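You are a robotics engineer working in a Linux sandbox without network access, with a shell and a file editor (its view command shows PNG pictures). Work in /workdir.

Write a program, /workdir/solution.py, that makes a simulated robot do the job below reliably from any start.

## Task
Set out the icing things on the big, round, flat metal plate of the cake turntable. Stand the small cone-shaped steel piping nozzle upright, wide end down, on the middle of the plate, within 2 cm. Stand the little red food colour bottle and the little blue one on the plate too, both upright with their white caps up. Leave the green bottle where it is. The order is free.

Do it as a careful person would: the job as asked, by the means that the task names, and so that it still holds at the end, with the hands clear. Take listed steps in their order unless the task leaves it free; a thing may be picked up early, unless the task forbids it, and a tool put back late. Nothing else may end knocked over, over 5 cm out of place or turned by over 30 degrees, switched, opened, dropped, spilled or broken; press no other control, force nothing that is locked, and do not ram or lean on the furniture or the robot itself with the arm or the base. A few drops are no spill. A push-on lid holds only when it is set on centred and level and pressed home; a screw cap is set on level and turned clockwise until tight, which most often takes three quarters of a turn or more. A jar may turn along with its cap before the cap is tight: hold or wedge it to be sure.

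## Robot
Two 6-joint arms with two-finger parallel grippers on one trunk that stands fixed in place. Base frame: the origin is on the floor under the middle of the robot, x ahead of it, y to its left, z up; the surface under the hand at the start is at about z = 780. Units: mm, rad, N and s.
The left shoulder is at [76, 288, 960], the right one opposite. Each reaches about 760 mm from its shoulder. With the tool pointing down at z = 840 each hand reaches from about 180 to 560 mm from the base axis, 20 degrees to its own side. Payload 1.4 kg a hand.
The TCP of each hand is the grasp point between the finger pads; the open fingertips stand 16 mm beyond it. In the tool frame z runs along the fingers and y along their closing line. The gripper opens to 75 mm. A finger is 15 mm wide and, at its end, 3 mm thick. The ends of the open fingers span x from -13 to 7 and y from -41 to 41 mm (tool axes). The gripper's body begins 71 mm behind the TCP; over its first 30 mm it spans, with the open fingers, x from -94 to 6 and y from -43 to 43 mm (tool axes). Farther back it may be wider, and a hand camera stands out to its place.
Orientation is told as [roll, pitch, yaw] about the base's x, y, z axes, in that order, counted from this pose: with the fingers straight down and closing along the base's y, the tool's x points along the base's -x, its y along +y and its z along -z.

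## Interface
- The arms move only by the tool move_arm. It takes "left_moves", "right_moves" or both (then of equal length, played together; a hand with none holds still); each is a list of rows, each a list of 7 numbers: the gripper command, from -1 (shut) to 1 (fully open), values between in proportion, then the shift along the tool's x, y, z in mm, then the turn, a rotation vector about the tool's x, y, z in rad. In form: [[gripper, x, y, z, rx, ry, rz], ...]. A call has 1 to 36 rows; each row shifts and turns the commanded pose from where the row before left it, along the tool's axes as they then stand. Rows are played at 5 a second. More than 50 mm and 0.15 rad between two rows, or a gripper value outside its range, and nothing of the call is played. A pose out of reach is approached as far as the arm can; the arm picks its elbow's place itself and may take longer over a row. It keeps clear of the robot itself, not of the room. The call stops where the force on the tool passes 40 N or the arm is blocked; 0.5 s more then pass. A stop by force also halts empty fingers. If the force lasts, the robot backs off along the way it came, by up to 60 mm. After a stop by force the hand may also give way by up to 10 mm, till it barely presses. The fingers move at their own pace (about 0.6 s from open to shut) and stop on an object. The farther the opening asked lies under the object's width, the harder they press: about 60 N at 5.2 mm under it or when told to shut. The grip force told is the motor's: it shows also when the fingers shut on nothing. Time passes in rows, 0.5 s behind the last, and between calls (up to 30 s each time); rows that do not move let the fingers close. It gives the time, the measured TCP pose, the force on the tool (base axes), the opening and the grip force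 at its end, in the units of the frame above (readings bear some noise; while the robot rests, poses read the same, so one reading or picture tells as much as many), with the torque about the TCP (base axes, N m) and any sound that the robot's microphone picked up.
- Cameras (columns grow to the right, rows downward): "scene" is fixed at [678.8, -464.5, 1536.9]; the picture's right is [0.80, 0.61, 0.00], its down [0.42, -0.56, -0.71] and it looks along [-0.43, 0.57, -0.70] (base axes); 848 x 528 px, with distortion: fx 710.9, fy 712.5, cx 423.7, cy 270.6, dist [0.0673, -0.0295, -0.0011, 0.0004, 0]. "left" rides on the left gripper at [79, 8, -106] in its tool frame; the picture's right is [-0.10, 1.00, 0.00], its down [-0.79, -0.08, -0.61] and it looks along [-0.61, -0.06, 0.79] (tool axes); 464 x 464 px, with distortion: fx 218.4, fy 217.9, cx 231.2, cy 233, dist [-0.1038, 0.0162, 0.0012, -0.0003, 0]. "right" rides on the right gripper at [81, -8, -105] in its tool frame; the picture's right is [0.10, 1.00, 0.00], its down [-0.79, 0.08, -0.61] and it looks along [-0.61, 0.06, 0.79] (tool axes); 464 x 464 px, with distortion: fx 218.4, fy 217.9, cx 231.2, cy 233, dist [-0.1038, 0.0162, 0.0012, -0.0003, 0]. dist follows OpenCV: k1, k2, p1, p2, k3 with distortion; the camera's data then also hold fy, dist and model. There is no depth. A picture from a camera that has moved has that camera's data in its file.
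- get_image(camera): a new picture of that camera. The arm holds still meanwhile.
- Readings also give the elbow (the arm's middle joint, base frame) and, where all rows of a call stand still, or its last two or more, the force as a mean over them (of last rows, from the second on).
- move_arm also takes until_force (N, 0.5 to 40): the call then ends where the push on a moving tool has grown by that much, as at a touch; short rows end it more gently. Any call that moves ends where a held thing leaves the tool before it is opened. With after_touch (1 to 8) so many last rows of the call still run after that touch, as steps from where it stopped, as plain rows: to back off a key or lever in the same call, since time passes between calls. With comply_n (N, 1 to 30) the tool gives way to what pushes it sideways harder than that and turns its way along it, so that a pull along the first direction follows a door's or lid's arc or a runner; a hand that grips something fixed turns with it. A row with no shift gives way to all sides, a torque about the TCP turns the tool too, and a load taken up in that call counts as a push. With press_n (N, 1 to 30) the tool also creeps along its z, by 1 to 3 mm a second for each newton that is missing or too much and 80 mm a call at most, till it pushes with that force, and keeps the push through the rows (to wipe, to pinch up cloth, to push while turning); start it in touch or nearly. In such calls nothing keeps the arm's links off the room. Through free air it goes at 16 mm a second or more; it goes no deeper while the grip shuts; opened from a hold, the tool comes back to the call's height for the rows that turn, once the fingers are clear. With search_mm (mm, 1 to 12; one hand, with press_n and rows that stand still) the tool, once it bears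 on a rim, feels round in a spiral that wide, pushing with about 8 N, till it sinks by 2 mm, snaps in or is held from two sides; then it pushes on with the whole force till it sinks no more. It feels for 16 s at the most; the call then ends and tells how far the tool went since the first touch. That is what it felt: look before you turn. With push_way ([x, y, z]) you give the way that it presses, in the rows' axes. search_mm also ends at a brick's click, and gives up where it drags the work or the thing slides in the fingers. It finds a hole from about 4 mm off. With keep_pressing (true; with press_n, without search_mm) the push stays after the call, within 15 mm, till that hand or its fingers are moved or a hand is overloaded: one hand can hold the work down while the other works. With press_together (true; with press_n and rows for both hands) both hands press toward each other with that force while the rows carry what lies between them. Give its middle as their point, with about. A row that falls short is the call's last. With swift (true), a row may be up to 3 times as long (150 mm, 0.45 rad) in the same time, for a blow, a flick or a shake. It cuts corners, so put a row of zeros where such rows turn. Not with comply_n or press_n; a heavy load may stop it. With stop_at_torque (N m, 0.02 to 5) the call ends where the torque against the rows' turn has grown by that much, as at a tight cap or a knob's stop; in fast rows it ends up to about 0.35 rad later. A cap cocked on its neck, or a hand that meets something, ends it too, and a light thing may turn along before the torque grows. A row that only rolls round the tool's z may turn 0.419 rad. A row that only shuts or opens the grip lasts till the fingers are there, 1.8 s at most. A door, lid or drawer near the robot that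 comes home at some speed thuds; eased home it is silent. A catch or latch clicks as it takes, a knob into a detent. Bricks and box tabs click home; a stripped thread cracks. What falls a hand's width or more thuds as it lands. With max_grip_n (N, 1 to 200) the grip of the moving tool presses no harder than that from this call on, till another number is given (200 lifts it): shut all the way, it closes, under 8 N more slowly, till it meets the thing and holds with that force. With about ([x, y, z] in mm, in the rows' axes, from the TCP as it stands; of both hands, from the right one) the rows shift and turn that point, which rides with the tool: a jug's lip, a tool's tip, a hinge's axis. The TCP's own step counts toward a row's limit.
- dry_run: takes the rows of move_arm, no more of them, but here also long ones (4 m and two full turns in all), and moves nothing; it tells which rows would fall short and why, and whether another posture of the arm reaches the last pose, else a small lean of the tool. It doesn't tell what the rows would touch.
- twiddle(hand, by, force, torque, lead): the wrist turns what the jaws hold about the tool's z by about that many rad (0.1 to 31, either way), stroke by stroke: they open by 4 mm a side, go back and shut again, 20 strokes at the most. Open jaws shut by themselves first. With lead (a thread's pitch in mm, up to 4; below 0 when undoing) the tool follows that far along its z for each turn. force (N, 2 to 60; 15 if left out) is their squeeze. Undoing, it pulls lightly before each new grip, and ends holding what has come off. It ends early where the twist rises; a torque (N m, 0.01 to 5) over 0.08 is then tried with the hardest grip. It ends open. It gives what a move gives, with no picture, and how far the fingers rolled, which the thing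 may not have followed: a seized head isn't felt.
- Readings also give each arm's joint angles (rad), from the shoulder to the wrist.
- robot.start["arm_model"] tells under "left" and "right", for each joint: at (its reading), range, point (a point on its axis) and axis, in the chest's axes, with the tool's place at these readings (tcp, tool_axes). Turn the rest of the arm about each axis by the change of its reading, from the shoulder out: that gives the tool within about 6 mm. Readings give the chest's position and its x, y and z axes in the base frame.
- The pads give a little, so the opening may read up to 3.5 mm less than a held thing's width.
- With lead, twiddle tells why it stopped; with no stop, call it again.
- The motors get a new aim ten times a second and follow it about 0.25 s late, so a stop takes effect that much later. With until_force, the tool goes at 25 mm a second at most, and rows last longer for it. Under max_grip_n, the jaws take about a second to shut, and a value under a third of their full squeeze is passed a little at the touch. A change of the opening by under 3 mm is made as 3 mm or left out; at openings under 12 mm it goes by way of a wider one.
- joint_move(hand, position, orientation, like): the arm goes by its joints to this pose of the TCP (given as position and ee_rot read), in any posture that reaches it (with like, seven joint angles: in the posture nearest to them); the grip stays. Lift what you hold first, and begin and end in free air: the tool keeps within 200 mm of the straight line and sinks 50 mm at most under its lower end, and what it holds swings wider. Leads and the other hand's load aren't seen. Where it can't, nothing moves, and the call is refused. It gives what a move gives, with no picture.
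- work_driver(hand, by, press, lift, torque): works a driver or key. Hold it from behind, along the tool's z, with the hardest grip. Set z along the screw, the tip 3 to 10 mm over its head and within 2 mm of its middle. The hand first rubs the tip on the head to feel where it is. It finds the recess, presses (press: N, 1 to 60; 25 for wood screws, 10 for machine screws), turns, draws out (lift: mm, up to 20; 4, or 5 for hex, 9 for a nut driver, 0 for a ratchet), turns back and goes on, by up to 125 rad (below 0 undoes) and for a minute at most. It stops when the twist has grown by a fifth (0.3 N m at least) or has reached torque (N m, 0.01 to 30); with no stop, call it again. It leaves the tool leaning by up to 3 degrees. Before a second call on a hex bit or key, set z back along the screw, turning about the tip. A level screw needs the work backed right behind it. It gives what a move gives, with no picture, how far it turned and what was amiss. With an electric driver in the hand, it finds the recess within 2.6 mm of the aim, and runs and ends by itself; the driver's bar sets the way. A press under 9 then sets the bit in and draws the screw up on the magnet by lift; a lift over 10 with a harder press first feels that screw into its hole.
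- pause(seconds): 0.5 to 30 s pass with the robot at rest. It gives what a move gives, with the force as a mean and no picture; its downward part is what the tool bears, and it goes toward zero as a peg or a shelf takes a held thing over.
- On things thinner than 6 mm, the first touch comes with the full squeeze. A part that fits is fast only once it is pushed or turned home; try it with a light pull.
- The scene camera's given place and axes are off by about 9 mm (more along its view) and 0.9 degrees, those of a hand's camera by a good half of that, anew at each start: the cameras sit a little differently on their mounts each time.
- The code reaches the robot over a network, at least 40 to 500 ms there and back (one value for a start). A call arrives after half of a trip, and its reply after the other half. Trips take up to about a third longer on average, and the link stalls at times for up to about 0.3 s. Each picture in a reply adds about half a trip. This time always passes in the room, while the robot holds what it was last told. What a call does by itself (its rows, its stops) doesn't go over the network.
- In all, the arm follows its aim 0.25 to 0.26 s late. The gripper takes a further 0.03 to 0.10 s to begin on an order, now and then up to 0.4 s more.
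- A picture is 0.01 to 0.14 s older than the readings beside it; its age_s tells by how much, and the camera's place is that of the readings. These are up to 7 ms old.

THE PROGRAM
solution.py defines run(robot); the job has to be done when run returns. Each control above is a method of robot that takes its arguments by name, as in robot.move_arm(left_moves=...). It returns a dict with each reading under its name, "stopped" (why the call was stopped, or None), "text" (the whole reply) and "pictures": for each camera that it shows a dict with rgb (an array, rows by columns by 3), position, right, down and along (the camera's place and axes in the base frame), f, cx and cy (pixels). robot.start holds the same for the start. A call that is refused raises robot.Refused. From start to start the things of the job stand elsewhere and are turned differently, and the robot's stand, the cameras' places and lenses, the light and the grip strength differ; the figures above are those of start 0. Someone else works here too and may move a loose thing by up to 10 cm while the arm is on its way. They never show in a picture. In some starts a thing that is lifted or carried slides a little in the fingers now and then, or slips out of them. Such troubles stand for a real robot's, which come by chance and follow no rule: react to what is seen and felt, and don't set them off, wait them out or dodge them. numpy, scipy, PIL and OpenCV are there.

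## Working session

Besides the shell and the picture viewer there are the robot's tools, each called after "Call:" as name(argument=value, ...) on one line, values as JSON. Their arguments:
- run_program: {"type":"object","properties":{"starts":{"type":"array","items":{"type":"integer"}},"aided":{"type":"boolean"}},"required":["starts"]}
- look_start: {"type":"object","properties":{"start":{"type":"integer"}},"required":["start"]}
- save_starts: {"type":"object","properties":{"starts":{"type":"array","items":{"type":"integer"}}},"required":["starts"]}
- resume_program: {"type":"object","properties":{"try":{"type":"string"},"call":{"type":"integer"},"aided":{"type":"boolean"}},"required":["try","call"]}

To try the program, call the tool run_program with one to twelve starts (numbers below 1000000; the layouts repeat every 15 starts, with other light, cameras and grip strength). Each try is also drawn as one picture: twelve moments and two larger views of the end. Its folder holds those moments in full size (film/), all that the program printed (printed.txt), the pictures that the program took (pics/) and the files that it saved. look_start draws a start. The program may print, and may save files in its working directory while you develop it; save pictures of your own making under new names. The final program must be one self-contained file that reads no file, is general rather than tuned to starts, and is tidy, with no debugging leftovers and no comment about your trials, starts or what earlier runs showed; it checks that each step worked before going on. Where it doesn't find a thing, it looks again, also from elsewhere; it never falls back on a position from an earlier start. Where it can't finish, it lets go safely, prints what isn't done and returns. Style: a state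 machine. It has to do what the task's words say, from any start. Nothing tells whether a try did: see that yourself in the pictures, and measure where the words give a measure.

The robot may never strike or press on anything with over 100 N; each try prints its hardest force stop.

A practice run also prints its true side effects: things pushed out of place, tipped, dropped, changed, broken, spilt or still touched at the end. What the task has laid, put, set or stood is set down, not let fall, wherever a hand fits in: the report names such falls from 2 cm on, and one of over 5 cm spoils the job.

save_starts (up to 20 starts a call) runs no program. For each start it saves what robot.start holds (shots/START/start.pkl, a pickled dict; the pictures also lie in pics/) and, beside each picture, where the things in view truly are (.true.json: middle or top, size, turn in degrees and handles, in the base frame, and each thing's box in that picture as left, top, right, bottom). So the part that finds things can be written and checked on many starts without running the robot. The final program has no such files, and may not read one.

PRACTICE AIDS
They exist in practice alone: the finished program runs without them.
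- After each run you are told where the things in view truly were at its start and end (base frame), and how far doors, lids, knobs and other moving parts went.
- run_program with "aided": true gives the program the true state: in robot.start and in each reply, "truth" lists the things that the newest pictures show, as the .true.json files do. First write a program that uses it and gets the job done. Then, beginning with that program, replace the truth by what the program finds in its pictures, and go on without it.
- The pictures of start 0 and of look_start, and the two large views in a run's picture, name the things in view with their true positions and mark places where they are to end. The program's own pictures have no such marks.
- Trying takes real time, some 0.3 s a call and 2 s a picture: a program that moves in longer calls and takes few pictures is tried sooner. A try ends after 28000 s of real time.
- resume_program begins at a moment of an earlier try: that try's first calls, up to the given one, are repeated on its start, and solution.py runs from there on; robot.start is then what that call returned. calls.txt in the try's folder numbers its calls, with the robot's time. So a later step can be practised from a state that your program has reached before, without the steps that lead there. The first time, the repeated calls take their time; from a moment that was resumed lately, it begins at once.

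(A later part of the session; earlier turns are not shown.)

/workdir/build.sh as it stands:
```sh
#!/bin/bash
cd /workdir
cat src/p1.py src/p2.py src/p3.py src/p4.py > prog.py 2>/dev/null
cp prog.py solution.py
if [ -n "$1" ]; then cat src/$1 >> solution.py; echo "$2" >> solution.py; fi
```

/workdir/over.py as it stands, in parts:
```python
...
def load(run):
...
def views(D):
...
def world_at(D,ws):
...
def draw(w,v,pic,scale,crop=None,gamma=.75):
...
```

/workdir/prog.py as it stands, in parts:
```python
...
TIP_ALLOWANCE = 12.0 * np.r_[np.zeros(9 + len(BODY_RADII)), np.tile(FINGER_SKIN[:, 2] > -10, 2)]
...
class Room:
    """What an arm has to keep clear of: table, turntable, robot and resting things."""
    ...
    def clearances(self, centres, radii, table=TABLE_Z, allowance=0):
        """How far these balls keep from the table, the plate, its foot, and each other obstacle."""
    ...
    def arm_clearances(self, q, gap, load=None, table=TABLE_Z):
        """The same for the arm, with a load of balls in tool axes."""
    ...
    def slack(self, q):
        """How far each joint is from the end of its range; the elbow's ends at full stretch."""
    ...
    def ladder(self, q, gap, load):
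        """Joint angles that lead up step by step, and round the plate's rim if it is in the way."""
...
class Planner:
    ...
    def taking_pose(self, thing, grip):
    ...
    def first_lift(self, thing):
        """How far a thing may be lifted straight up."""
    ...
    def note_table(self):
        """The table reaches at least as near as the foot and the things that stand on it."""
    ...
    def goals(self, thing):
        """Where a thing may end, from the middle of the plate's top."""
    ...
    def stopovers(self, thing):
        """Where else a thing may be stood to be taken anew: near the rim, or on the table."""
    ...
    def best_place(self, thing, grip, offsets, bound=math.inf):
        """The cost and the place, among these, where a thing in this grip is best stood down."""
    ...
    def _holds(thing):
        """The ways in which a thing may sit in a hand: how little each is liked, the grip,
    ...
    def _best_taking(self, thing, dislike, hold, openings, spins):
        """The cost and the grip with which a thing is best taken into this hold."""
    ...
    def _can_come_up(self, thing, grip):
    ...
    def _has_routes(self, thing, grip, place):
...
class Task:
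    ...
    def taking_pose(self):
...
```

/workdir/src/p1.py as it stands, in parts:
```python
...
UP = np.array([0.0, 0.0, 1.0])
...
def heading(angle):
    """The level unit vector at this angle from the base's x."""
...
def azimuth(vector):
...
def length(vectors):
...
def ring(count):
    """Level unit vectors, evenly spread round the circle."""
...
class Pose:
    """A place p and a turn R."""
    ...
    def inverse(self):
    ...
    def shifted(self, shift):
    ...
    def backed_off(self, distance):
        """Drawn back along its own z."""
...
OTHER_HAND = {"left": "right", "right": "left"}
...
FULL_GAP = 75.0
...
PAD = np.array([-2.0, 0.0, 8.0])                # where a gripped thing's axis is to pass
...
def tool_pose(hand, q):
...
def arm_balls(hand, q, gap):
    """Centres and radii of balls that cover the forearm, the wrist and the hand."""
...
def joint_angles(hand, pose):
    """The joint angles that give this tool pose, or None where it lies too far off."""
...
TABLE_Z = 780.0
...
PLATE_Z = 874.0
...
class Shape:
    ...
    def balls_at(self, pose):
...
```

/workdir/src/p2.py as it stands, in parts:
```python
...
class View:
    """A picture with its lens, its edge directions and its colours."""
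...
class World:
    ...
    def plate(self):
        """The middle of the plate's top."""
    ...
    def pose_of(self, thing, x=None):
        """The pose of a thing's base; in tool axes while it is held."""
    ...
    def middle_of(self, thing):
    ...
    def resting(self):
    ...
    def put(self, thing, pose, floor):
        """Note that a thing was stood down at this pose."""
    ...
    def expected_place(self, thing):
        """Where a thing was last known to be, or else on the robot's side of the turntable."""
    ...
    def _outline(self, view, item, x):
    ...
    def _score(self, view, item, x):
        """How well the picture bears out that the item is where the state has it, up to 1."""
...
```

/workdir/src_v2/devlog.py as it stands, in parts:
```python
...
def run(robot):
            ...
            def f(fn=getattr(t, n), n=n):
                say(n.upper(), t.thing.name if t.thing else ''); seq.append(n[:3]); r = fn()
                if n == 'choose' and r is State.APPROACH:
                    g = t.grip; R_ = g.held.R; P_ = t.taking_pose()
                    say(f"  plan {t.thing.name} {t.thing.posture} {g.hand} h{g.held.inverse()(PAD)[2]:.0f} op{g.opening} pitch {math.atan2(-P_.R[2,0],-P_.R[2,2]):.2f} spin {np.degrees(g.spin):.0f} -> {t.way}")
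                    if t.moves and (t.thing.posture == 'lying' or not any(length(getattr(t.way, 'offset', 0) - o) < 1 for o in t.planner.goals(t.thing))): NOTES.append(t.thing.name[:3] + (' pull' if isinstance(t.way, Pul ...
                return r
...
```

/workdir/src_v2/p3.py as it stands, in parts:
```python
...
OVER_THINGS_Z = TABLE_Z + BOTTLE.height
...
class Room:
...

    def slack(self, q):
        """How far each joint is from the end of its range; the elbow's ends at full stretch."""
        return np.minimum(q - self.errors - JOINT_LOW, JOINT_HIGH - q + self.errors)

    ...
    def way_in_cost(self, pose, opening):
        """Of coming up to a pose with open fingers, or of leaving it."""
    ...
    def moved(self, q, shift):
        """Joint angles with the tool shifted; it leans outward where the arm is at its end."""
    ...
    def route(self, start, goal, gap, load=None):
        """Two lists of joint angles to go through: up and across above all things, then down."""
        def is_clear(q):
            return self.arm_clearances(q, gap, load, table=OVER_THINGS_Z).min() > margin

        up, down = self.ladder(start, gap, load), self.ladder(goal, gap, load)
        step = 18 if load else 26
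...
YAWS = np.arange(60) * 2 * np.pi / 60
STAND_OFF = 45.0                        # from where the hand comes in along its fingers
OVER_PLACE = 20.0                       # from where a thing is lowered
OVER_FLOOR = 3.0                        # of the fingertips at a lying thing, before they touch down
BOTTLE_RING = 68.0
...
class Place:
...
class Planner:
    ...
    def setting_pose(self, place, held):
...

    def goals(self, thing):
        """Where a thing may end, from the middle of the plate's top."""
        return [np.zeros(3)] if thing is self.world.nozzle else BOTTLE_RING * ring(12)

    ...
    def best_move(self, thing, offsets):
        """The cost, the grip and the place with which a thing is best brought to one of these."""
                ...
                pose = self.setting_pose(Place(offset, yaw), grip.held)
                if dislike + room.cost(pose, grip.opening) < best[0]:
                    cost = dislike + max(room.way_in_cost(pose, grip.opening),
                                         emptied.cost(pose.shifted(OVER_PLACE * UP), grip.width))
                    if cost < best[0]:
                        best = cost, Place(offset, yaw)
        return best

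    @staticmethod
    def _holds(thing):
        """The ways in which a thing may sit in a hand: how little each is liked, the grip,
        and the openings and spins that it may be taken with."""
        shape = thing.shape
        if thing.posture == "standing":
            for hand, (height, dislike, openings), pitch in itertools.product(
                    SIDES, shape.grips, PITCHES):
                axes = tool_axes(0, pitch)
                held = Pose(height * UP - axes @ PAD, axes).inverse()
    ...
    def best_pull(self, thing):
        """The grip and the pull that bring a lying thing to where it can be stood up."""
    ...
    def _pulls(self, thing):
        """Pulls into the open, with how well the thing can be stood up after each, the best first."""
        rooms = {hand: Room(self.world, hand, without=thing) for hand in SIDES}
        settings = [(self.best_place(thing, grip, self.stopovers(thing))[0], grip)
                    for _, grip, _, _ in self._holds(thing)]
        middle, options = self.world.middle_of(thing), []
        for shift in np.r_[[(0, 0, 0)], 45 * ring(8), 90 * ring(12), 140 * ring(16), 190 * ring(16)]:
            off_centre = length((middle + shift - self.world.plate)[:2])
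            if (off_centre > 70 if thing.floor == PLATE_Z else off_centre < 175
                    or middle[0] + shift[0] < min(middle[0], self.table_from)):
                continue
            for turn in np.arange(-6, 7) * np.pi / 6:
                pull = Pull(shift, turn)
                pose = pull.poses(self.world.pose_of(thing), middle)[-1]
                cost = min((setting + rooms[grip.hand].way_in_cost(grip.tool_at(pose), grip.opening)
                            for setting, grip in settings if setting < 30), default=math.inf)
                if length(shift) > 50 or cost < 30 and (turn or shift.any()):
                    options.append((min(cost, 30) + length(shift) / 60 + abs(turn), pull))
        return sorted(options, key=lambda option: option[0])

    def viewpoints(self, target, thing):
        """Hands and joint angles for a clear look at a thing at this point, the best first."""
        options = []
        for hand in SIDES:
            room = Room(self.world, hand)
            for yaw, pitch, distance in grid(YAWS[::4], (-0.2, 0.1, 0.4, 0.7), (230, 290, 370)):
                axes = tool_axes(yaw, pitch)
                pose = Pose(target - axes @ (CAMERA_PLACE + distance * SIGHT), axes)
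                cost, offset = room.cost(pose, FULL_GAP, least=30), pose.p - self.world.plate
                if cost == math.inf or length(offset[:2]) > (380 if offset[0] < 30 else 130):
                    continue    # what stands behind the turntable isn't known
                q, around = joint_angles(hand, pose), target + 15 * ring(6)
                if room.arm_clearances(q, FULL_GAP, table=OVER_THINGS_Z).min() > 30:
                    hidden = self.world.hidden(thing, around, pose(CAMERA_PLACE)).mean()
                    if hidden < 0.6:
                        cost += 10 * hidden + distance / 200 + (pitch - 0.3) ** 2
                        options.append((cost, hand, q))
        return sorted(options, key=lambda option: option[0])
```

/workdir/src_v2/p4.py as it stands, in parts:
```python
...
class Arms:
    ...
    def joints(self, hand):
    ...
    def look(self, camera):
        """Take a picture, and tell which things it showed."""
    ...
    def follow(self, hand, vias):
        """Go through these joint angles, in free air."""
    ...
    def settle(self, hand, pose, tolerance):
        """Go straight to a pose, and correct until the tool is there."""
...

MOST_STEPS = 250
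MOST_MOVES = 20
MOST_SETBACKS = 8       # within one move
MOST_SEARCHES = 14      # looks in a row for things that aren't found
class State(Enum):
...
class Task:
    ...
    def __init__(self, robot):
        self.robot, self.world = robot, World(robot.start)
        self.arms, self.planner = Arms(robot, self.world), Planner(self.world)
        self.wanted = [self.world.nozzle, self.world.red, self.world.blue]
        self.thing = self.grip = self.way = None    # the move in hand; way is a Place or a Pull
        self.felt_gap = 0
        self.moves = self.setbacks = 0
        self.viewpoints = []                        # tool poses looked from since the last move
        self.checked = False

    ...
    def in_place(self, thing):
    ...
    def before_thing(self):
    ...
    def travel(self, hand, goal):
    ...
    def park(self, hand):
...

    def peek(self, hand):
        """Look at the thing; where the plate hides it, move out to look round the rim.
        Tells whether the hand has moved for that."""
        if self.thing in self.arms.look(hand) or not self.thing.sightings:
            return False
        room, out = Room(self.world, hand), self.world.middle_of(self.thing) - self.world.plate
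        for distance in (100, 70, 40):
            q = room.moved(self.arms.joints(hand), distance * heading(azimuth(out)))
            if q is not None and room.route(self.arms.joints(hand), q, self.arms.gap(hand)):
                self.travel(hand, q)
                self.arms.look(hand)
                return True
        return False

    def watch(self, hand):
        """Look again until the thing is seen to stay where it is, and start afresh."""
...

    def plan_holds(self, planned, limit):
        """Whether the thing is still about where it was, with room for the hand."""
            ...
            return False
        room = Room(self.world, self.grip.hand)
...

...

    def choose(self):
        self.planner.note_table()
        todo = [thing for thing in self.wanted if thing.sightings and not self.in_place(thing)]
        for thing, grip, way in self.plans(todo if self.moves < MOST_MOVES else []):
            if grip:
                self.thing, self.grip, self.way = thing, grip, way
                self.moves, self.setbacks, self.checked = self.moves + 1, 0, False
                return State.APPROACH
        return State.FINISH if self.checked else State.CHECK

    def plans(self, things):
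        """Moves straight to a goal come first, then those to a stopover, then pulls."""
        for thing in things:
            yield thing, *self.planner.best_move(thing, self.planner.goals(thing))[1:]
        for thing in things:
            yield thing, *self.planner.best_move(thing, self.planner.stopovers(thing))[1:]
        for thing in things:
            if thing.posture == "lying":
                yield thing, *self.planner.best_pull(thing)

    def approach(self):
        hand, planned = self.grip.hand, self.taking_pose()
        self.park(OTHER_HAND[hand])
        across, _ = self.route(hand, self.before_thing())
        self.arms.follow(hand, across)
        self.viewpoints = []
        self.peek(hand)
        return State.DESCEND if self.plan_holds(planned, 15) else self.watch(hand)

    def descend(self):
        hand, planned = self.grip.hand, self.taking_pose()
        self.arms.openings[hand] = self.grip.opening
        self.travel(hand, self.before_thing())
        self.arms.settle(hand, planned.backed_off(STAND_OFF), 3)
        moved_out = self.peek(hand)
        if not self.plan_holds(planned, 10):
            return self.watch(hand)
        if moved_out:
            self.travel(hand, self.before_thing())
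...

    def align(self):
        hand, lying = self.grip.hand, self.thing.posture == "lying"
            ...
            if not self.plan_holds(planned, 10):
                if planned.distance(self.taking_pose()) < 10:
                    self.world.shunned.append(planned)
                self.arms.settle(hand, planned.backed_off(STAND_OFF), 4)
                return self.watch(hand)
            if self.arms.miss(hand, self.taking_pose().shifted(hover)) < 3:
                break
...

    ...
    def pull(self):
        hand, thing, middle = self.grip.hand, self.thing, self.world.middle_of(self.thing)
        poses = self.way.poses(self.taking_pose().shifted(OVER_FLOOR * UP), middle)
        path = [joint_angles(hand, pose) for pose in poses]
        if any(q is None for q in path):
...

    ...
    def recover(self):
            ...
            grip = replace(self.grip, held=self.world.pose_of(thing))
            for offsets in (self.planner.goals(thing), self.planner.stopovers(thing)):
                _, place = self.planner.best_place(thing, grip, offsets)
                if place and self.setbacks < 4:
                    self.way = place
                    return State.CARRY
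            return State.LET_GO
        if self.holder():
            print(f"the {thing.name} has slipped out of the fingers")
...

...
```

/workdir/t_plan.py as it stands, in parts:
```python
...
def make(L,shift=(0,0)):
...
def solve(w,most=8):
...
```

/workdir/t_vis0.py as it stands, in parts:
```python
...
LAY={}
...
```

```bash
cd /workdir; cat > /tmp/o.py <<'E'
import sys; sys.path.insert(0,'/workdir')
from over import *
D=load('018_start49'); ims=[]
for i,name,pic,r,ws,_ in views(D)[:3]:
    w=world_at(D,ws); v=View(name,pic,r)
    if not w.nozzle.posture: continue
    o=w._outline(v,w.nozzle,w.x)
    if o.share<.5: continue
    c=o.pixels.mean(0).astype(int); crop=(c[0]-25,c[1]-25,c[0]+25,c[1]+25)
    print(name,w.x[w.nozzle.slot],w._score(v,w.nozzle,w.x))
    ims.append(draw(w,v,pic,8,crop))
cv2.imwrite('v/o.png',np.hstack(ims))
E
python3 /tmp/o.py; grep -m3 LOOK runs/018_start49/dev.txt | cut -c1-400
```

```text
scene [341.35844586 176.17841316   0.        ] 0.7551010782306565
left [338.22778046 169.66548346   0.        ] 0.22361881598161532
  #0 LOOK scene 0.9s [0.92, 0.64, 0.68, 0.67, 0.76] plate[481.1 261.2] err[11.1 29.2] | red+1 st [352.3 248.7   0. ] err[10.3 32.7  0. ] tilt0 | blu+1 st [562.9  24.1   0. ] err[ 8.9 30.1  0. ] tilt0 | gre+1 st [657.3  15.4   0. ] err[ 7.3 23.4  0. ] tilt0 | pip+1 st [341.4 176.2   0. ] err[ 8.4 32.2  0.2] tilt0
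  #0 LOOK left 0.1s [0.97, 0.92, 0.47] plate[476.9 254.9] err[ 6.9 22.9] | pip+2 st [338.2 169.7   0. ] err[ 5.2 25.7  0.2] tilt0
  #0 LOOK right 0.3s [0.97, 0.73] plate[476.7 253.1] err[ 6.7 21.1] | blu+2 st [559.1  16.5   0. ] err[ 5.1 22.5  0. ] tilt0
```

View /workdir/v/o.png

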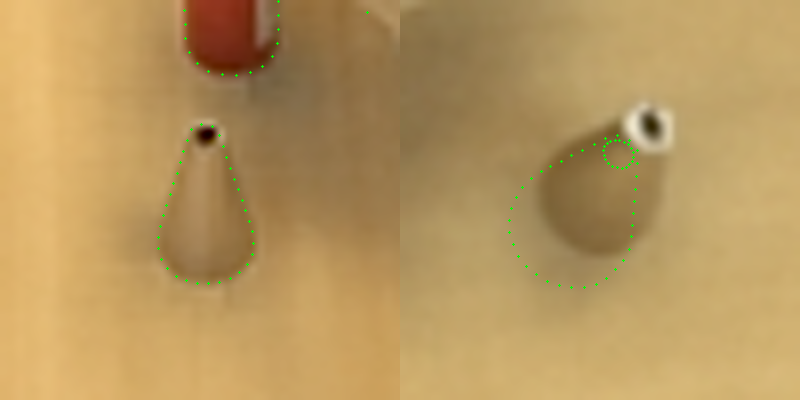

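```bash
cd /workdir; cat > t_opts.py <<'E'
import sys,time
from over import *
np.set_printoptions(suppress=True, linewidth=200, precision=1)
D=load(sys.argv[1])
for i,name,pic,r,ws,_ in views(D):
    if i==int(sys.argv[2]): w=world_at(D,ws)
print('plate',w.plate,[(t.name,t.posture,w.x[t.slot]) for t in w.things], length((w.pose_of(w.nozzle).p-w.plate)[:2]))
pl=Planner(w); pl.note_table(); th=getattr(w,sys.argv[3]) if len(sys.argv)>3 else w.nozzle
t0=time.time()
T=[pl._best_taking(th,*h) for h in pl._holds(th)]
for c,g in sorted(T,key=lambda o:o[0])[:14]:
    if g is None: break
    P=pl.taking_pose(th,g); s,place=pl.best_place(th,g,pl.goals(th)); room=Room(w,g.hand)
    q=joint_angles(g.hand,P)
    print('%.1f'%c,g.hand,'h%.0f'%g.held.inverse()(PAD)[2],g.opening,'pitch %.2f'%math.atan2(-P.R[2,0],-P.R[2,2]),'spin %.0f'%np.degrees(g.spin),'set %.1f'%s,bool(pl._can_come_up(th,g)),place and bool(pl._has_routes(th,g,place)),room.clearances(*arm_balls(g.hand,q,g.opening),allowance=TIP_ALLOWANCE)[:4],room.slack(q).min().round(2))
print(time.time()-t0)
E
python3 t_opts.py 019_start44 5; python3 t_opts.py 019_start44 14; python3 over.py 019_start44 0,3,7,9 1 3
```

```text
plate [433.6 101.8 874. ] [('red bottle', 'standing', array([282. ,   4.5,   0. ])), ('blue bottle', 'standing', array([536. , -90.6,   0. ])), ('green bottle', 'standing', array([ 618.6, -139.6,    0. ])), ('piping nozzle', 'standing', array([298. , 111.5,   0. ]))] 135.99242251530532
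10.5 right h16 50 pitch -0.20 spin 174 set inf True None [19.  10.3 43.8 15.1] 0.18
11.5 right h21 50 pitch -0.20 spin 174 set inf True None [24.  10.3 45.  16.3] 0.18
11.6 right h16 50 pitch -0.30 spin 180 set inf True None [18.6 17.3 42.5  8.9] 0.09
12.0 right h21 50 pitch -0.30 spin 180 set inf True None [23.6 16.5 43.8 11.5] 0.09
13.3 right h27 46 pitch -0.20 spin 174 set inf True None [30.  10.  46.7 18.1] 0.18
14.0 right h27 46 pitch -0.30 spin 180 set inf True None [29.6 14.5 45.8 12.1] 0.09
17.5 left h21 50 pitch -0.30 spin 198 set 2.8 True False [23.6  6.4 36.   5.7] 0.12
21.5 left h27 36 pitch -0.30 spin 198 set 4.3 True True [29.6  5.  40.1  6.2] 0.12
3.625361680984497
plate [433.2 102.3 874. ] [('red bottle', 'standing', array([282.3,   3.8,   0. ])), ('blue bottle', 'standing', array([536.2, -90. ,   0. ])), ('green bottle', 'standing', array([ 618.2, -138.3,    0. ])), ('piping nozzle', 'standing', array([297.3, 111.1,   0. ]))] 136.21979358414265
10.6 right h16 50 pitch -0.20 spin 174 set inf True None [19.  10.6 43.9 14.4] 0.18
11.5 right h21 50 pitch -0.20 spin 174 set inf True None [24.  10.6 45.  15.6] 0.18
11.9 right h16 50 pitch -0.30 spin 180 set inf True None [18.6 17.6 42.9  8.2] 0.09
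12.1 right h21 50 pitch -0.30 spin 180 set inf True None [23.6 16.8 44.2 10.9] 0.09
13.3 right h27 46 pitch -0.20 spin 174 set inf True None [30.  10.1 46.8 17.3] 0.18
14.2 right h27 46 pitch -0.30 spin 180 set inf True None [29.6 14.9 46.2 11.4] 0.09
21.6 left h27 36 pitch -0.30 spin 198 set 4.3 True False [29.6  5.5 40.3  5.5] 0.12
3.4466540813446045
```

View /workdir/v/o.png

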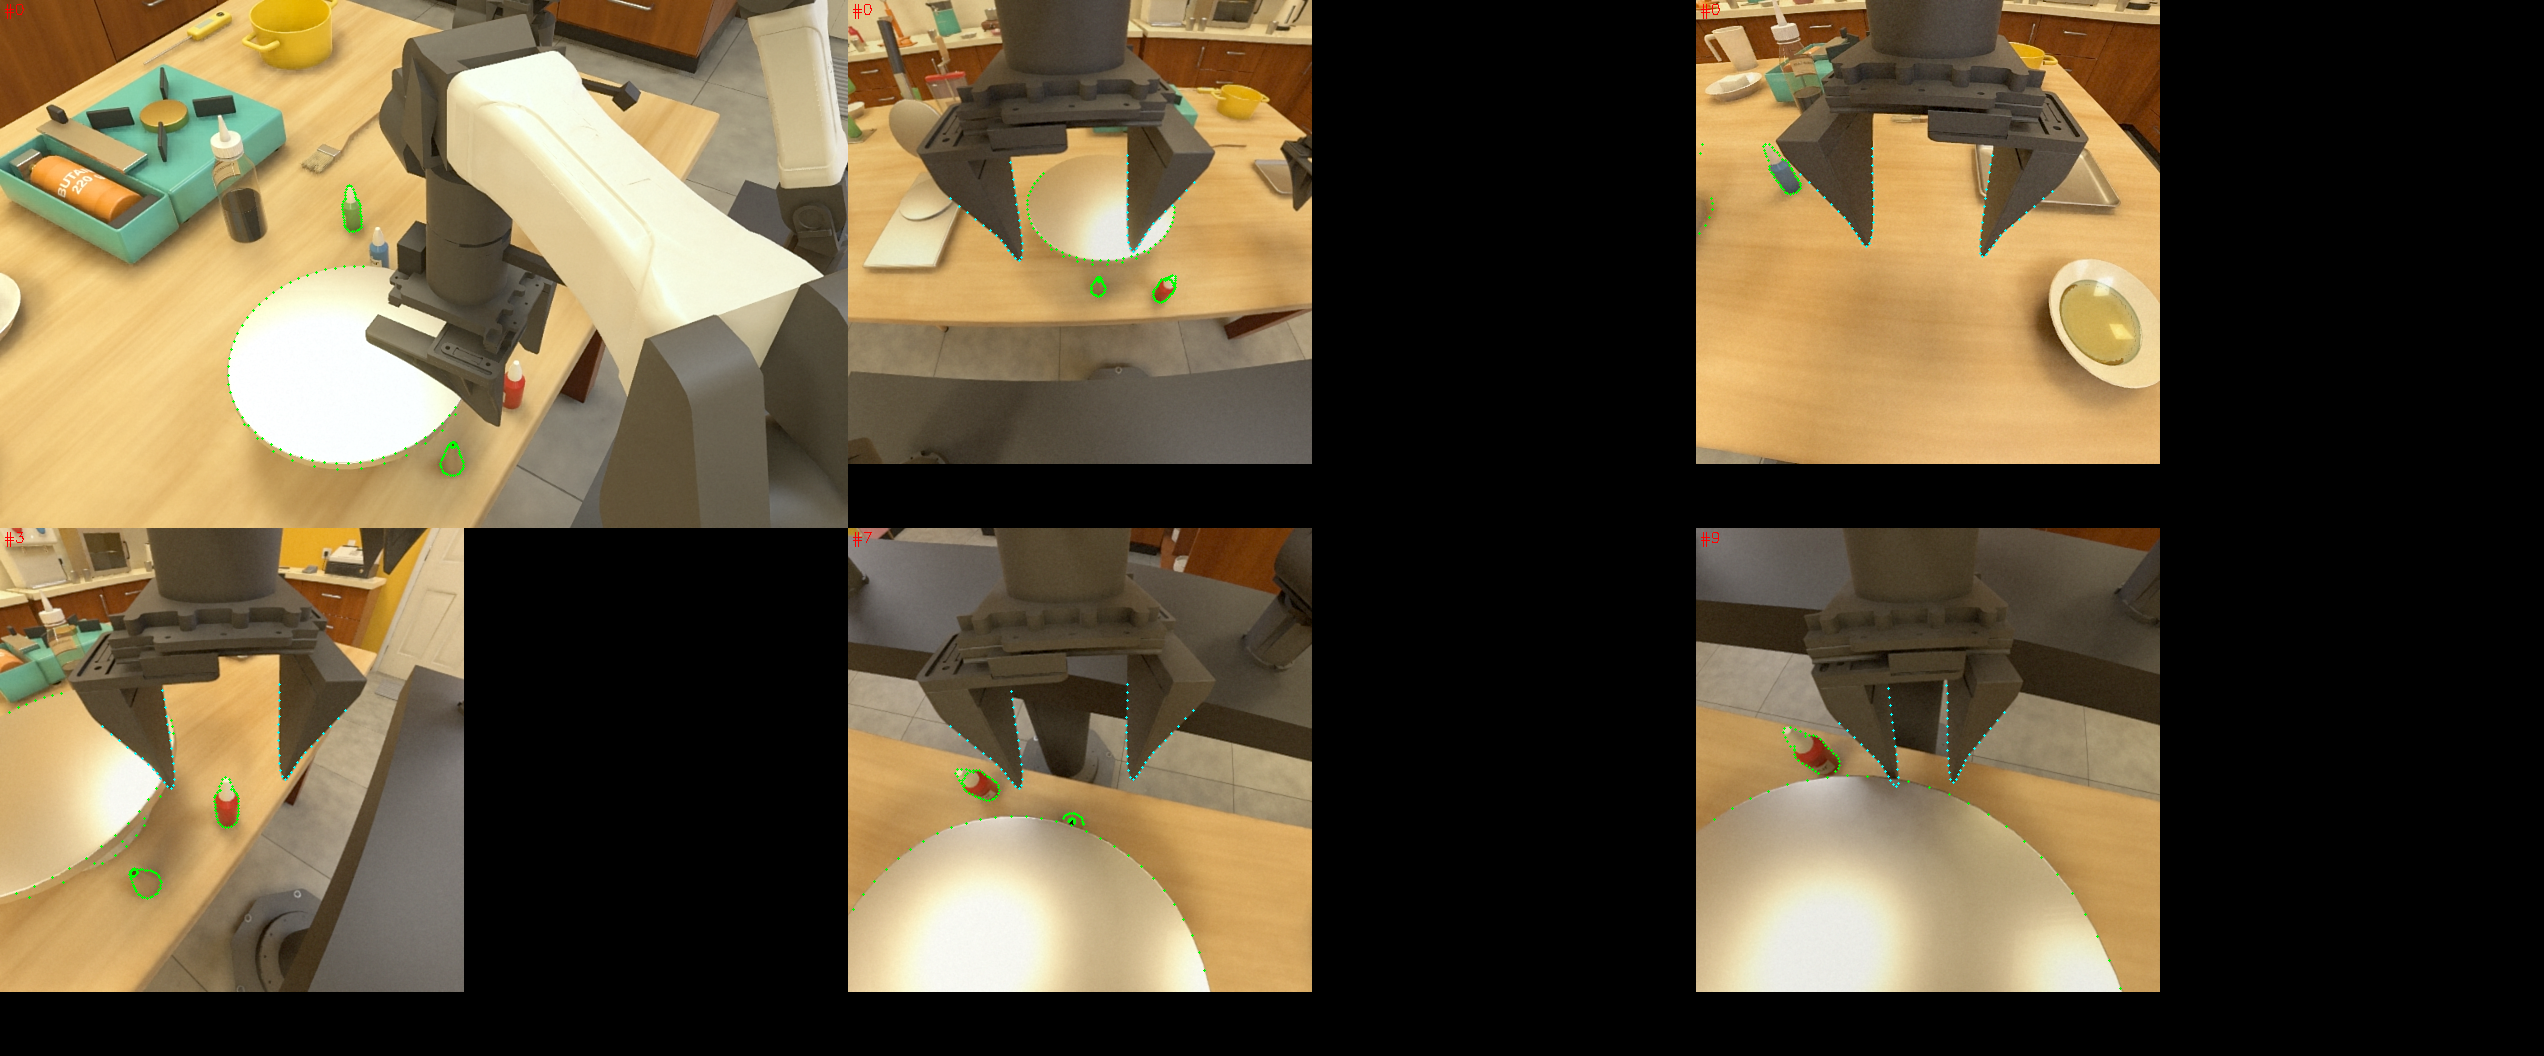

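```bash
cd /workdir; cat > t_opts2.py <<'E'
import sys,time
from over import *
np.set_printoptions(suppress=True, linewidth=200, precision=1)
D=load(sys.argv[1])
V=views(D)
for i,name,pic,r,ws,_ in V:
    if i==int(sys.argv[2]) or int(sys.argv[2])<0: w=world_at(D,ws)
print('plate',w.plate,[(t.name,t.posture,w.x[t.slot]) for t in w.things], length((w.pose_of(w.nozzle).p-w.plate)[:2]))
pl=Planner(w); pl.note_table(); th=getattr(w,sys.argv[3]) if len(sys.argv)>3 else w.nozzle
th.last_place=w.pose_of(th).p
t0=time.time()
T=[pl._best_taking(th,*h) for h in pl._holds(th)]
for c,g in sorted(T,key=lambda o:o[0])[:8]:
    if g is None: break
    P=pl.taking_pose(th,g); s,place=pl.best_place(th,g,pl.stopovers(th)); room=Room(w,g.hand)
    q=joint_angles(g.hand,P)
    print('%.1f'%c,g.hand,'h%.0f'%g.held.inverse()(PAD)[2],g.opening,'pitch %.2f'%math.atan2(-P.R[2,0],-P.R[2,2]),'spin %.0f'%np.degrees(g.spin),'set %.1f'%s,place,bool(pl._can_come_up(th,g)),place and bool(pl._has_routes(th,g,place)),room.clearances(*arm_balls(g.hand,q,g.opening),allowance=TIP_ALLOWANCE)[:4],room.slack(q).min().round(2))
    lifted=joint_angles(g.hand,P.shifted(pl.first_lift(th)*UP)); rm=Room(w,g.hand,without=th); load_=th.shape.balls_at(g.held)
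    if lifted is not None:
        L=rm.ladder(lifted,g.width,load_); print('   ladder',len(L),tool_pose(g.hand,L[-1]).p,rm.arm_clearances(L[-1],g.width,load_).round(0),rm.slack(L[-1]).round(2)*10)
print(time.time()-t0)
E
python3 t_opts2.py 019_start44 14;  python3 t_opts2.py 019_start44 -1
```

```text
plate [433.2 102.3 874. ] [('red bottle', 'standing', array([282.3,   3.8,   0. ])), ('blue bottle', 'standing', array([536.2, -90. ,   0. ])), ('green bottle', 'standing', array([ 618.2, -138.3,    0. ])), ('piping nozzle', 'standing', array([297.3, 111.1,   0. ]))] 136.21979358414265
10.6 right h16 50 pitch -0.20 spin 174 set 3.0 Place(offset=array([-105. , -181.9,  -94. ]), yaw=np.float64(5.8643062867009474)) True True [19.  10.6 43.9 14.4] 0.18
   ladder 18 [ 277.7  112.3 1059.2] [253. 161. 207. 201. 167. 119. 128. 208. 364. 448.] [17.6 14.9  4.3  0.8 13.3  2.2]
11.5 right h21 50 pitch -0.20 spin 174 set 2.9 Place(offset=array([-105. , -181.9,  -94. ]), yaw=np.float64(5.8643062867009474)) True True [24.  10.6 45.  15.6] 0.18
   ladder 18 [ 277.7  112.3 1064.2] [253. 161. 207. 201. 168. 119. 129. 208. 366. 450.] [17.6 14.8  3.9  0.5 13.3  2.2]
11.9 right h16 50 pitch -0.30 spin 180 set 3.0 Place(offset=array([-105. , -181.9,  -94. ]), yaw=np.float64(5.654866776461628)) True True [18.6 17.6 42.9  8.2] 0.09
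   ladder 18 [ 276.8  112.4 1059.2] [253. 161. 207. 200. 160. 109. 127. 207. 364. 447.] [17.3 14.9  4.5  0.7 12.4  1.4]
12.1 right h21 50 pitch -0.30 spin 180 set 3.0 Place(offset=array([-105. , -181.9,  -94. ]), yaw=np.float64(5.654866776461628)) True True [23.6 16.8 44.2 10.9] 0.09
   ladder 18 [ 276.8  112.4 1064.2] [253. 161. 207. 201. 163. 109. 128. 207. 366. 450.] [17.3 14.7  4.   0.4 12.4  1.4]
13.3 right h27 46 pitch -0.20 spin 174 set 3.0 Place(offset=array([-105. , -181.9,  -94. ]), yaw=np.float64(5.8643062867009474)) True True [30.  10.1 46.8 17.3] 0.18
   ladder 18 [ 277.7  112.3 1070.2] [254. 161. 207. 202. 167. 123. 132. 210. 367. 451.] [17.6 15.2  4.4  1.  13.3  2.2]
14.2 right h27 46 pitch -0.30 spin 180 set 3.1 Place(offset=array([-105. , -181.9,  -94. ]), yaw=np.float64(5.654866776461628)) True True [29.6 14.9 46.2 11.4] 0.09
   ladder 18 [ 276.8  112.4 1070.2] [253. 161. 207. 201. 167. 113. 131. 208. 367. 450.] [17.3 15.2  4.6  0.9 12.4  1.4]
21.6 left h27 36 pitch -0.30 spin 198 set 4.3 Place(offset=array([-105. ,  181.9,  -94. ]), yaw=np.float64(0.6283185307179586)) True False [29.6  5.5 40.3  5.5] 0.12
   ladder 1 [296.8 110.9 829.2] [ 12.   4.  40.  10. 131. 292. 286.  55. 281. 369.] [20.3 17.3  7.1 10.7 12.5  1.2]
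5.262922048568726
plate [431.5 101.5 874. ] [('red bottle', 'standing', array([368. , 103.1,   0. ])), ('blue bottle', 'standing', array([473.9,  50.1,   0. ])), ('green bottle', 'standing', array([ 614. , -138.8,    0. ])), ('piping nozzle', 'standing', array([295.2, 111.2,   0. ]))] 136.6091139412701
3.5287373065948486
```

```bash
cd /workdir; cat > /tmp/ed.py <<'E'
def sub(f,a,b):
    s=open(f).read(); assert s.count(a)==1,(f,a,s.count(a)); open(f,'w').write(s.replace(a,b))
E
cat > /tmp/e1.py <<'E'
import sys; sys.path.insert(0,'/tmp')
from ed import sub
p3,p4='src/p3.py','src/p4.py'
s=open(p3).read()
a=s.index('    def goals(self, thing):'); b=s.index('    @staticmethod\n    def _holds')
s=s[:a]+'''    def best_move(self, thing):
        """The grip and the place with which a thing is best moved."""
        best = math.inf, None, None
        takings = [self._best_taking(thing, *hold) for hold in self._holds(thing)]
        for taking, grip in sorted(takings, key=lambda option: option[0]):
            if taking + 2 >= best[0]:
                break
            setting, place = self.best_place(thing, grip, best[0] - taking)
            if place and self._has_routes(thing, grip, place):
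                best = taking + setting, grip, place
        return best[1:]

    def best_place(self, thing, grip, bound=math.inf):
        """The cost and the place where a thing in this grip is best stood down."""
        best, emptied = (bound, None), Room(self.world, grip.hand, without=thing)
        for dislike, offset in self._spots(thing):
            stood = thing.shape.balls_at(Pose(self.world.plate + offset))
            apart = emptied.clearances(*stood)[3:].min()
            if apart < 25 or dislike + 20 / apart >= best[0]:
                continue
            dislike += 20 / apart
            room = Room(self.world, grip.hand, without=thing, extra=[stood])
            for yaw in YAWS[::2]:
                pose = self.setting_pose(Place(offset, yaw), grip.held)
                if dislike + room.cost(pose, grip.opening) < best[0]:
                    cost = dislike + max(room.way_in_cost(pose, grip.opening),
                                         emptied.cost(pose.shifted(OVER_PLACE * UP), grip.width))
                    if cost < best[0]:
                        best = cost, Place(offset, yaw)
        return best

    def _spots(self, thing):
        """Where a thing may be stood, from the middle of the plate's top, and how little each
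        is liked: its goals, then stopovers on the plate or the table, to be taken anew."""
        world, origin = self.world, self.world.expected_place(thing)
        goals = [np.zeros(3)] if thing is world.nozzle else BOTTLE_RING * ring(12)
        on_table = [offset for offset in 210 * ring(12) + (TABLE_Z - PLATE_Z) * UP
                    if self.table_from - world.plate[0] < offset[0] < 50]
        waiting = [world.pose_of(other).p for other in world.resting()
                   if other is not thing and other.floor == TABLE_Z]
        for dislike, offsets in ((0, goals), (10, 96 * ring(12)), (13, on_table)):
            for offset in offsets:
                spot = world.plate + offset
                in_the_way = sum(12 * math.exp(-length((spot - p)[:2]) / 45) for p in waiting)
                if not dislike or thing.posture != "standing" or length(spot - origin) > 40:
                    yield dislike + in_the_way + length(spot - origin) / 250, offset

'''+s[b:]
open(p3,'w').write(s)
sub(p3,'''        settings = [(self.best_place(thing, grip, self.stopovers(thing))[0], grip)
                    for _, grip, _, _ in self._holds(thing)]
''','''        settings = [(self.best_place(thing, grip)[0], grip) for _, grip, _, _ in self._holds(thing)]
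''')
sub(p4,'''MOST_STEPS = 250
MOST_MOVES = 20
''','''MOST_STEPS = 300
MOST_MOVES = 12         # of one thing; after half of them, the other things go first
''')
sub(p4,'''        self.moves = self.setbacks = 0
''','''        self.moves, self.setbacks = dict.fromkeys(self.wanted, 0), 0
''')
s=open(p4).read()
a=s.index('    def peek(self, hand):'); b=s.index('    def plan_holds(')
s=s[:a]+'''    def glance(self, *cameras):
        """Look at the thing till a camera has it in view. Tells whether one had."""
        return any(self.thing in self.arms.look(camera) or not self.thing.sightings
                   for camera in cameras)

    def look_round_rim(self, hand):
        """Move the hand out from over the plate, and look at the thing from there."""
        room, q, gap = Room(self.world, hand), self.arms.joints(hand), self.arms.gap(hand)
        out = heading(azimuth(self.world.middle_of(self.thing) - self.world.plate))
        for distance, lift in itertools.product((100, 70, 40), (0, 40)):
            aside = room.moved(q, distance * out + lift * UP)
            if aside is not None and room.is_open(aside, gap) and room.route(q, aside, gap):
                self.travel(hand, aside)
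                self.arms.look(hand)
                return

    def start_afresh(self, planned):
        """Shun the pose that was planned, and look until the thing is seen to stay put."""
        self.world.shunned.append(planned)
        for _ in range(4):
            if self.thing not in self.arms.look(self.grip.hand) or self.thing.sightings > 1:
                break
        return State.SURVEY

'''+s[b:]
a=s.index('    def choose(self):'); b=s.index('    def align(self):')
s=s[:a]+'''    def choose(self):
        self.planner.note_table()
        for thing in sorted(self.wanted, key=lambda thing: self.moves[thing] >= MOST_MOVES / 2):
            if not thing.sightings or self.in_place(thing) or self.moves[thing] >= MOST_MOVES:
                continue
            grip, way = self.planner.best_move(thing)
            if not grip and thing.posture == "lying":
                grip, way = self.planner.best_pull(thing)
            if grip:
                self.thing, self.grip, self.way = thing, grip, way
                self.moves[thing] += 1
                self.setbacks, self.checked = 0, False
                return State.APPROACH
        return State.FINISH if self.checked else State.CHECK

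    def approach(self):
        hand, planned = self.grip.hand, self.taking_pose()
        self.park(OTHER_HAND[hand])
        across, _ = self.route(hand, self.before_thing())
        self.arms.follow(hand, across)
        self.viewpoints = []
        if not self.glance(hand):
            self.look_round_rim(hand)
        return State.DESCEND if self.plan_holds(planned, 15) else self.start_afresh(planned)

    def descend(self):
        hand, planned = self.grip.hand, self.taking_pose()
        self.arms.openings[hand] = self.grip.opening
        self.travel(hand, self.before_thing())
        self.arms.settle(hand, planned.backed_off(STAND_OFF), 3)
        self.glance(hand, "scene", OTHER_HAND[hand])
        return State.ALIGN if self.plan_holds(planned, 10) else self.start_afresh(planned)

'''+s[b:]
open(p4,'w').write(s)
sub(p4,'''                if planned.distance(self.taking_pose()) < 10:
                    self.world.shunned.append(planned)
                self.arms.settle(hand, planned.backed_off(STAND_OFF), 4)
                return self.watch(hand)
''','''                self.arms.settle(hand, planned.backed_off(STAND_OFF), 4)
                return self.start_afresh(planned)
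''')
sub(p4,'''        hand, thing, middle = self.grip.hand, self.thing, self.world.middle_of(self.thing)
        poses = self.way.poses(self.taking_pose().shifted(OVER_FLOOR * UP), middle)
''','''        hand, thing, planned = self.grip.hand, self.thing, self.taking_pose()
        middle = self.world.middle_of(thing)
        poses = self.way.poses(planned.shifted(OVER_FLOOR * UP), middle)
''')
sub(p4,'''        return self.watch(hand)
''','''        return self.start_afresh(planned)
''')
sub(p4,'''            for offsets in (self.planner.goals(thing), self.planner.stopovers(thing)):
                _, place = self.planner.best_place(thing, grip, offsets)
                if place and self.setbacks < 4:
                    self.way = place
                    return State.CARRY
            return State.LET_GO
''','''            _, self.way = self.planner.best_place(thing, grip)
            return State.CARRY if self.way and self.setbacks < 4 else State.LET_GO
''')
sub(p3,'''    def slack(self, q):
''','''    def is_open(self, q, gap, load=None, margin=12):
        """Whether the arm is clear of all, and higher than anything that stands on the table."""
        return self.arm_clearances(q, gap, load, table=OVER_THINGS_Z).min() > margin

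    def slack(self, q):
''')
sub(p3,'''            return self.arm_clearances(q, gap, load, table=OVER_THINGS_Z).min() > margin

        up, down''','''            return self.is_open(q, gap, load, margin)

        up, down''')
sub(p3,'''                if room.arm_clearances(q, FULL_GAP, table=OVER_THINGS_Z).min() > 30:
''','''                if room.is_open(q, FULL_GAP, margin=30):
''')
sub('src/devlog.py',"""if t.moves and (t.thing.posture == 'lying' or not any(length(getattr(t.way, 'offset', 0) - o) < 1 for o in t.planner.goals(t.thing)))""","""if t.thing.posture == 'lying' or length(t.way.offset) > 80""")
E
python3 /tmp/e1.py; ./build.sh; cat t_plan.py
```

```text
import sys,time,pickle
from t_vis0 import *
st=pickle.load(open('shots/0/start.pkl','rb'))
def make(L,shift=(0,0)):
    w=World(st); w.plate_known=True; w.x[PLATE_SLOT]=L['plate']+shift
    for th,k in zip(w.things,('red','blue','green','nozzle')):
        w.put(th,Pose(np.r_[L[k]+shift,TABLE_Z]),TABLE_Z); th.sightings=3
    return w
def desc(w,pl,th,g,p):
    pose=pl.taking_pose(th,g); pitch=math.atan2(g.held.R[0,2],g.held.R[2,2])%(2*math.pi)-math.pi
    if isinstance(p,Pull): return f'{th.name[:3]} PULL {g.hand[0]} op{g.opening:.0f} {p.shift[:2].round()} {np.degrees(p.turn):.0f}'
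    r=Room(w,g.hand); q=joint_angles(g.hand,pose); cl=r.arm_clearances(q,g.opening)
    return f'{th.name[:3]} {g.hand[0]} h{g.held.inverse()(PAD)[2]:.0f} op{g.opening} p{pitch:.1f} clr{cl[1:].min():.0f} u{pl._unseen(th,pose):.1f}'+('' if any(length(p.offset-o)<1 for o in pl.goals(th)) else f' RELAY{p.offset.round()}')
def solve(w,most=8):
    t=Task.__new__(Task); t.world=w; t.planner=pl=Planner(w); t.wanted=[w.nozzle,w.red,w.blue]; t.moves=0; t.checked=True; out=[]
    while len(out)<most and t.choose() is State.APPROACH:
        th=t.thing; out.append(desc(w,pl,th,t.grip,t.way)); t.checked=True
        if isinstance(t.way,Pull):
            P=t.way.poses(w.pose_of(th),w.middle_of(th))[-1]; w.x[th.slot]=(*P.p[:2],azimuth(P.R[:,2]))
        else: w.put(th,Pose(w.plate+t.way.offset),PLATE_Z+t.way.offset[2])
    return out,all(map(t.in_place,t.wanted))
if __name__=='__main__':
  shift=np.array([float(sys.argv[1]),0])
  for s in map(int,sys.argv[2:]):
    t0=time.time(); out,ok=solve(make(LAY[s],shift)); print(s,'ok' if ok else 'FAIL',f'{time.time()-t0:.0f}s',' | '.join(out),flush=True)
```

```bash
cd /workdir; sed -i "s/('' if any(length(p.offset-o)<1 for o in pl.goals(th)) else f' RELAY{p.offset.round()}')/(f' @{np.degrees(azimuth(p.offset)):.0f}' if length(p.offset)<80 else f' RELAY{p.offset.round()}')/; s/t.moves=0;/t.moves=dict.fromkeys(t.wanted,0);/" t_plan.py; export OMP_NUM_THREADS=1 OPENBLAS_NUM_THREADS=1; (python3 t_plan.py 0 0 1 2 3 4 5 6 7 > /tmp/a.txt &  python3 t_plan.py 0 8 9 10 11 12 13 14 > /tmp/b.txt; wait); cat /tmp/a.txt /tmp/b.txt
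```

```text
0 ok 9s pip l h16 op50 p0.8 clr13 u0.0 @0 | red l h28 op56 p0.3 clr15 u0.0 @180 | blu r h28 op56 p-0.7 clr15 u0.0 @-120
1 ok 8s pip r h16 op50 p-0.6 clr13 u1.0 @0 | red r h28 op56 p0.4 clr15 u0.0 @-150 | blu r h28 op56 p0.8 clr15 u0.0 @-60
2 ok 11s pip l h16 op50 p0.8 clr13 u0.0 @0 | red r h28 op56 p0.6 clr15 u0.0 @-150 | blu l h28 op56 p0.7 clr15 u0.0 @-30
3 ok 10s pip l h16 op50 p0.7 clr14 u0.0 @0 | red l h28 op56 p0.5 clr15 u0.0 @180 | blu r h28 op56 p0.8 clr15 u0.0 @-90
4 ok 8s pip l h16 op50 p-0.2 clr14 u0.0 @0 | red l h28 op56 p-0.8 clr15 u0.0 @-150 | blu l h28 op56 p0.6 clr15 u0.0 @-30
5 ok 12s pip l h16 op50 p0.2 clr14 u0.0 @0 | red l h28 op56 p0.3 clr15 u0.0 @180 | blu r h28 op56 p0.8 clr15 u0.0 @-90
6 ok 7s pip l h16 op50 p-0.6 clr13 u0.0 @0 | red r h28 op56 p0.8 clr15 u0.0 @-150 | blu r h61 op44 p1.1 clr12 u0.0 @-60
7 ok 6s pip l h16 op50 p0.7 clr14 u0.0 @0 | red r h28 op56 p0.8 clr15 u0.0 @-150 | blu r h28 op56 p0.9 clr15 u0.0 @-90
8 ok 7s pip l h16 op50 p0.8 clr13 u0.0 @0 | red l h28 op56 p0.7 clr15 u0.0 @180 | blu r h28 op56 p0.9 clr15 u0.0 @-120
9 ok 11s pip l h16 op50 p-0.6 clr13 u0.0 @0 | red l h28 op56 p0.4 clr15 u0.0 @180 | blu r h28 op56 p0.8 clr15 u0.0 @-90
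10 ok 9s pip r h16 op50 p0.8 clr13 u0.0 @0 | red l h28 op56 p0.6 clr15 u0.0 @180 | blu r h28 op56 p0.7 clr15 u0.0 @-90
11 ok 8s pip l h16 op50 p0.6 clr14 u0.0 @0 | red l h28 op56 p0.6 clr15 u0.0 @180 | blu r h61 op44 p1.1 clr8 u0.0 @-90
12 ok 11s pip l h16 op50 p-0.5 clr13 u0.0 @0 | red l h28 op56 p0.4 clr15 u0.0 @180 | blu r h28 op56 p0.7 clr15 u0.0 @-90
13 ok 8s pip l h16 op50 p0.8 clr13 u0.0 @0 | red l h28 op56 p0.3 clr15 u0.0 @-150 | blu r h28 op56 p0.9 clr15 u0.0 @-90
14 ok 10s pip l h16 op50 p-0.3 clr7 u1.0 @0 | red l h28 op56 p0.0 clr16 u0.0 @180 | blu r h28 op56 p0.6 clr15 u0.0 @-90
```

```bash
cd /workdir; cat > t_moves.py <<'E'
import glob,pickle
import numpy as np
np.set_printoptions(suppress=True, precision=0)
done=set()
for f in sorted(glob.glob('runs/*/log.pkl')):
    try: D=pickle.load(open(f,'rb'))
    except Exception: continue
    L=D['log'] if isinstance(D,dict) else D
    s=f.split('start')[1].split('/')[0]
    last={}; plate=None
    for i,l in enumerate(L):
        r=l[2]
        if not isinstance(r,dict) or not r.get('truth'): continue
        for t in r['truth']:
            if t['name']=='cake turntable plate': plate=np.array(t['centre'])
        if i==0: init=[(t['name'],np.array(t['centre'])) for t in r['truth'] if t['name'] in('piping nozzle','food colour bottle')]; continue
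        if any(r.get(h+'_finger_gap',75)<30 for h in('left','right')) and 0: continue
        for t in r['truth']:
            if t['name'] in('piping nozzle','food colour bottle') and t.get('tilt',0)<3:
                c=np.array(t['centre']); 
                if abs(c[2]-(801 if t['name'][0]=='p' else 817))>2.5: continue
                d=[np.linalg.norm(c-p) if n==t['name'] else 1e9 for n,p in init]
                if d and 12<min(d)<120 and (s,t['name']) not in done:
                    p=init[int(np.argmin(d))][1]; done.add((s,t['name']))
                    print(f.split('/')[1],i,t['name'][:4],p[:2],'->',c[:2],'d %.0f r %.0f -> %.0f'%(min(d),np.linalg.norm((p-plate)[:2]),np.linalg.norm((c-plate)[:2])),'plate',plate[:2])
E
python3 t_moves.py
```

```text
Traceback (most recent call last):
  File "/workdir/t_moves.py", line 12, in <module>
    r=l[2]
      ~^^^
KeyError: 2
```

```bash
cd /workdir; sed -i "s/        r=l\[2\]/        r=l[2] if isinstance(l,tuple) and len(l)>2 else None/" t_moves.py; python3 t_moves.py
```

```text
004_start16 1 food [ 640. -187.] -> [ 700. -244.] d 83 r 219 -> 300 plate [520.  -4.]
004_start26 1 food [ 757. -106.] -> [ 750. -150.] d 45 r 271 -> 300 plate [570.  90.]
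005_start3 2 pipi [452. -61.] -> [468. -77.] d 23 r 217 -> 219 plate [597. 100.]
010_start1 2 food [ 640. -187.] -> [ 700. -244.] d 83 r 219 -> 300 plate [520.  -4.]
014_start42 12 pipi [333. 158.] -> [321. 163.] d 13 r 150 -> 163 plate [483. 150.]
018_start31 2 food [ 640. -187.] -> [ 700. -244.] d 83 r 219 -> 300 plate [520.  -4.]
018_start31 9 pipi [410.  34.] -> [415. -43.] d 77 r 116 -> 112 plate [520.  -4.]
018_start33 4 pipi [452. -61.] -> [504. -79.] d 55 r 217 -> 202 plate [597. 100.]
018_start35 2 pipi [367. -29.] -> [385. -13.] d 24 r 239 -> 215 plate [520. 154.]
019_start39 4 pipi [367. 219.] -> [406. 263.] d 59 r 139 -> 140 plate [488. 150.]
019_start46 4 food [ 640. -187.] -> [ 700. -244.] d 83 r 219 -> 300 plate [520.  -4.]
019_start46 11 pipi [410.  34.] -> [423.  94.] d 61 r 116 -> 138 plate [520.  -4.]
```

```bash
cd /workdir; ./build.sh devlog.py; timeout 250 python3 smoke.py 0 2>&1 | tail -5; cat > t_plan3.py <<'E'
from t_plan import *
rng=np.random.default_rng(int(sys.argv[1]))
for k in range(int(sys.argv[2])):
    s=int(rng.integers(15)); L={a:np.array(b) for a,b in LAY[s].items() if a in('plate','red','blue','green','nozzle')}
    who=rng.choice(['nozzle','nozzle','red','blue'])
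    while True:
        p=L[who]+rng.uniform(20,100)*heading(rng.uniform(0,6.3))[:2]
        if length(p-L['plate'])>105 and all(length(p-L[o])>35 for o in('red','blue','green','nozzle') if o!=who) and p[0]>min(L[o][0] for o in('red','blue','nozzle'))-25: break
    L[who]=p; shift=rng.uniform(-15,15,2)
    out,ok=solve(make(L,shift)); print(s,who,(p+shift).round(),'r%.0f'%length(p-L['plate']),(L['plate']+shift).round(),'ok' if ok else 'FAIL',' | '.join(out),flush=True)
E
export OMP_NUM_THREADS=1 OPENBLAS_NUM_THREADS=1; nohup python3 t_plan3.py 1 120 > /tmp/mc1.txt 2>&1 &
```

```text
SET_DOWN: no room to stand the piping nozzle as it sits in the fingers
not done: the piping nozzle hasn't been stood in its place
not done: the red bottle hasn't been stood in its place
not done: the blue bottle hasn't been stood in its place
states 302 pics 297 real 239 ['pip lying', 'pip pull', 'pip pull', 'pip pull', 'pip lying', 'pip lying', 'pip lying', 'pip lying']
```

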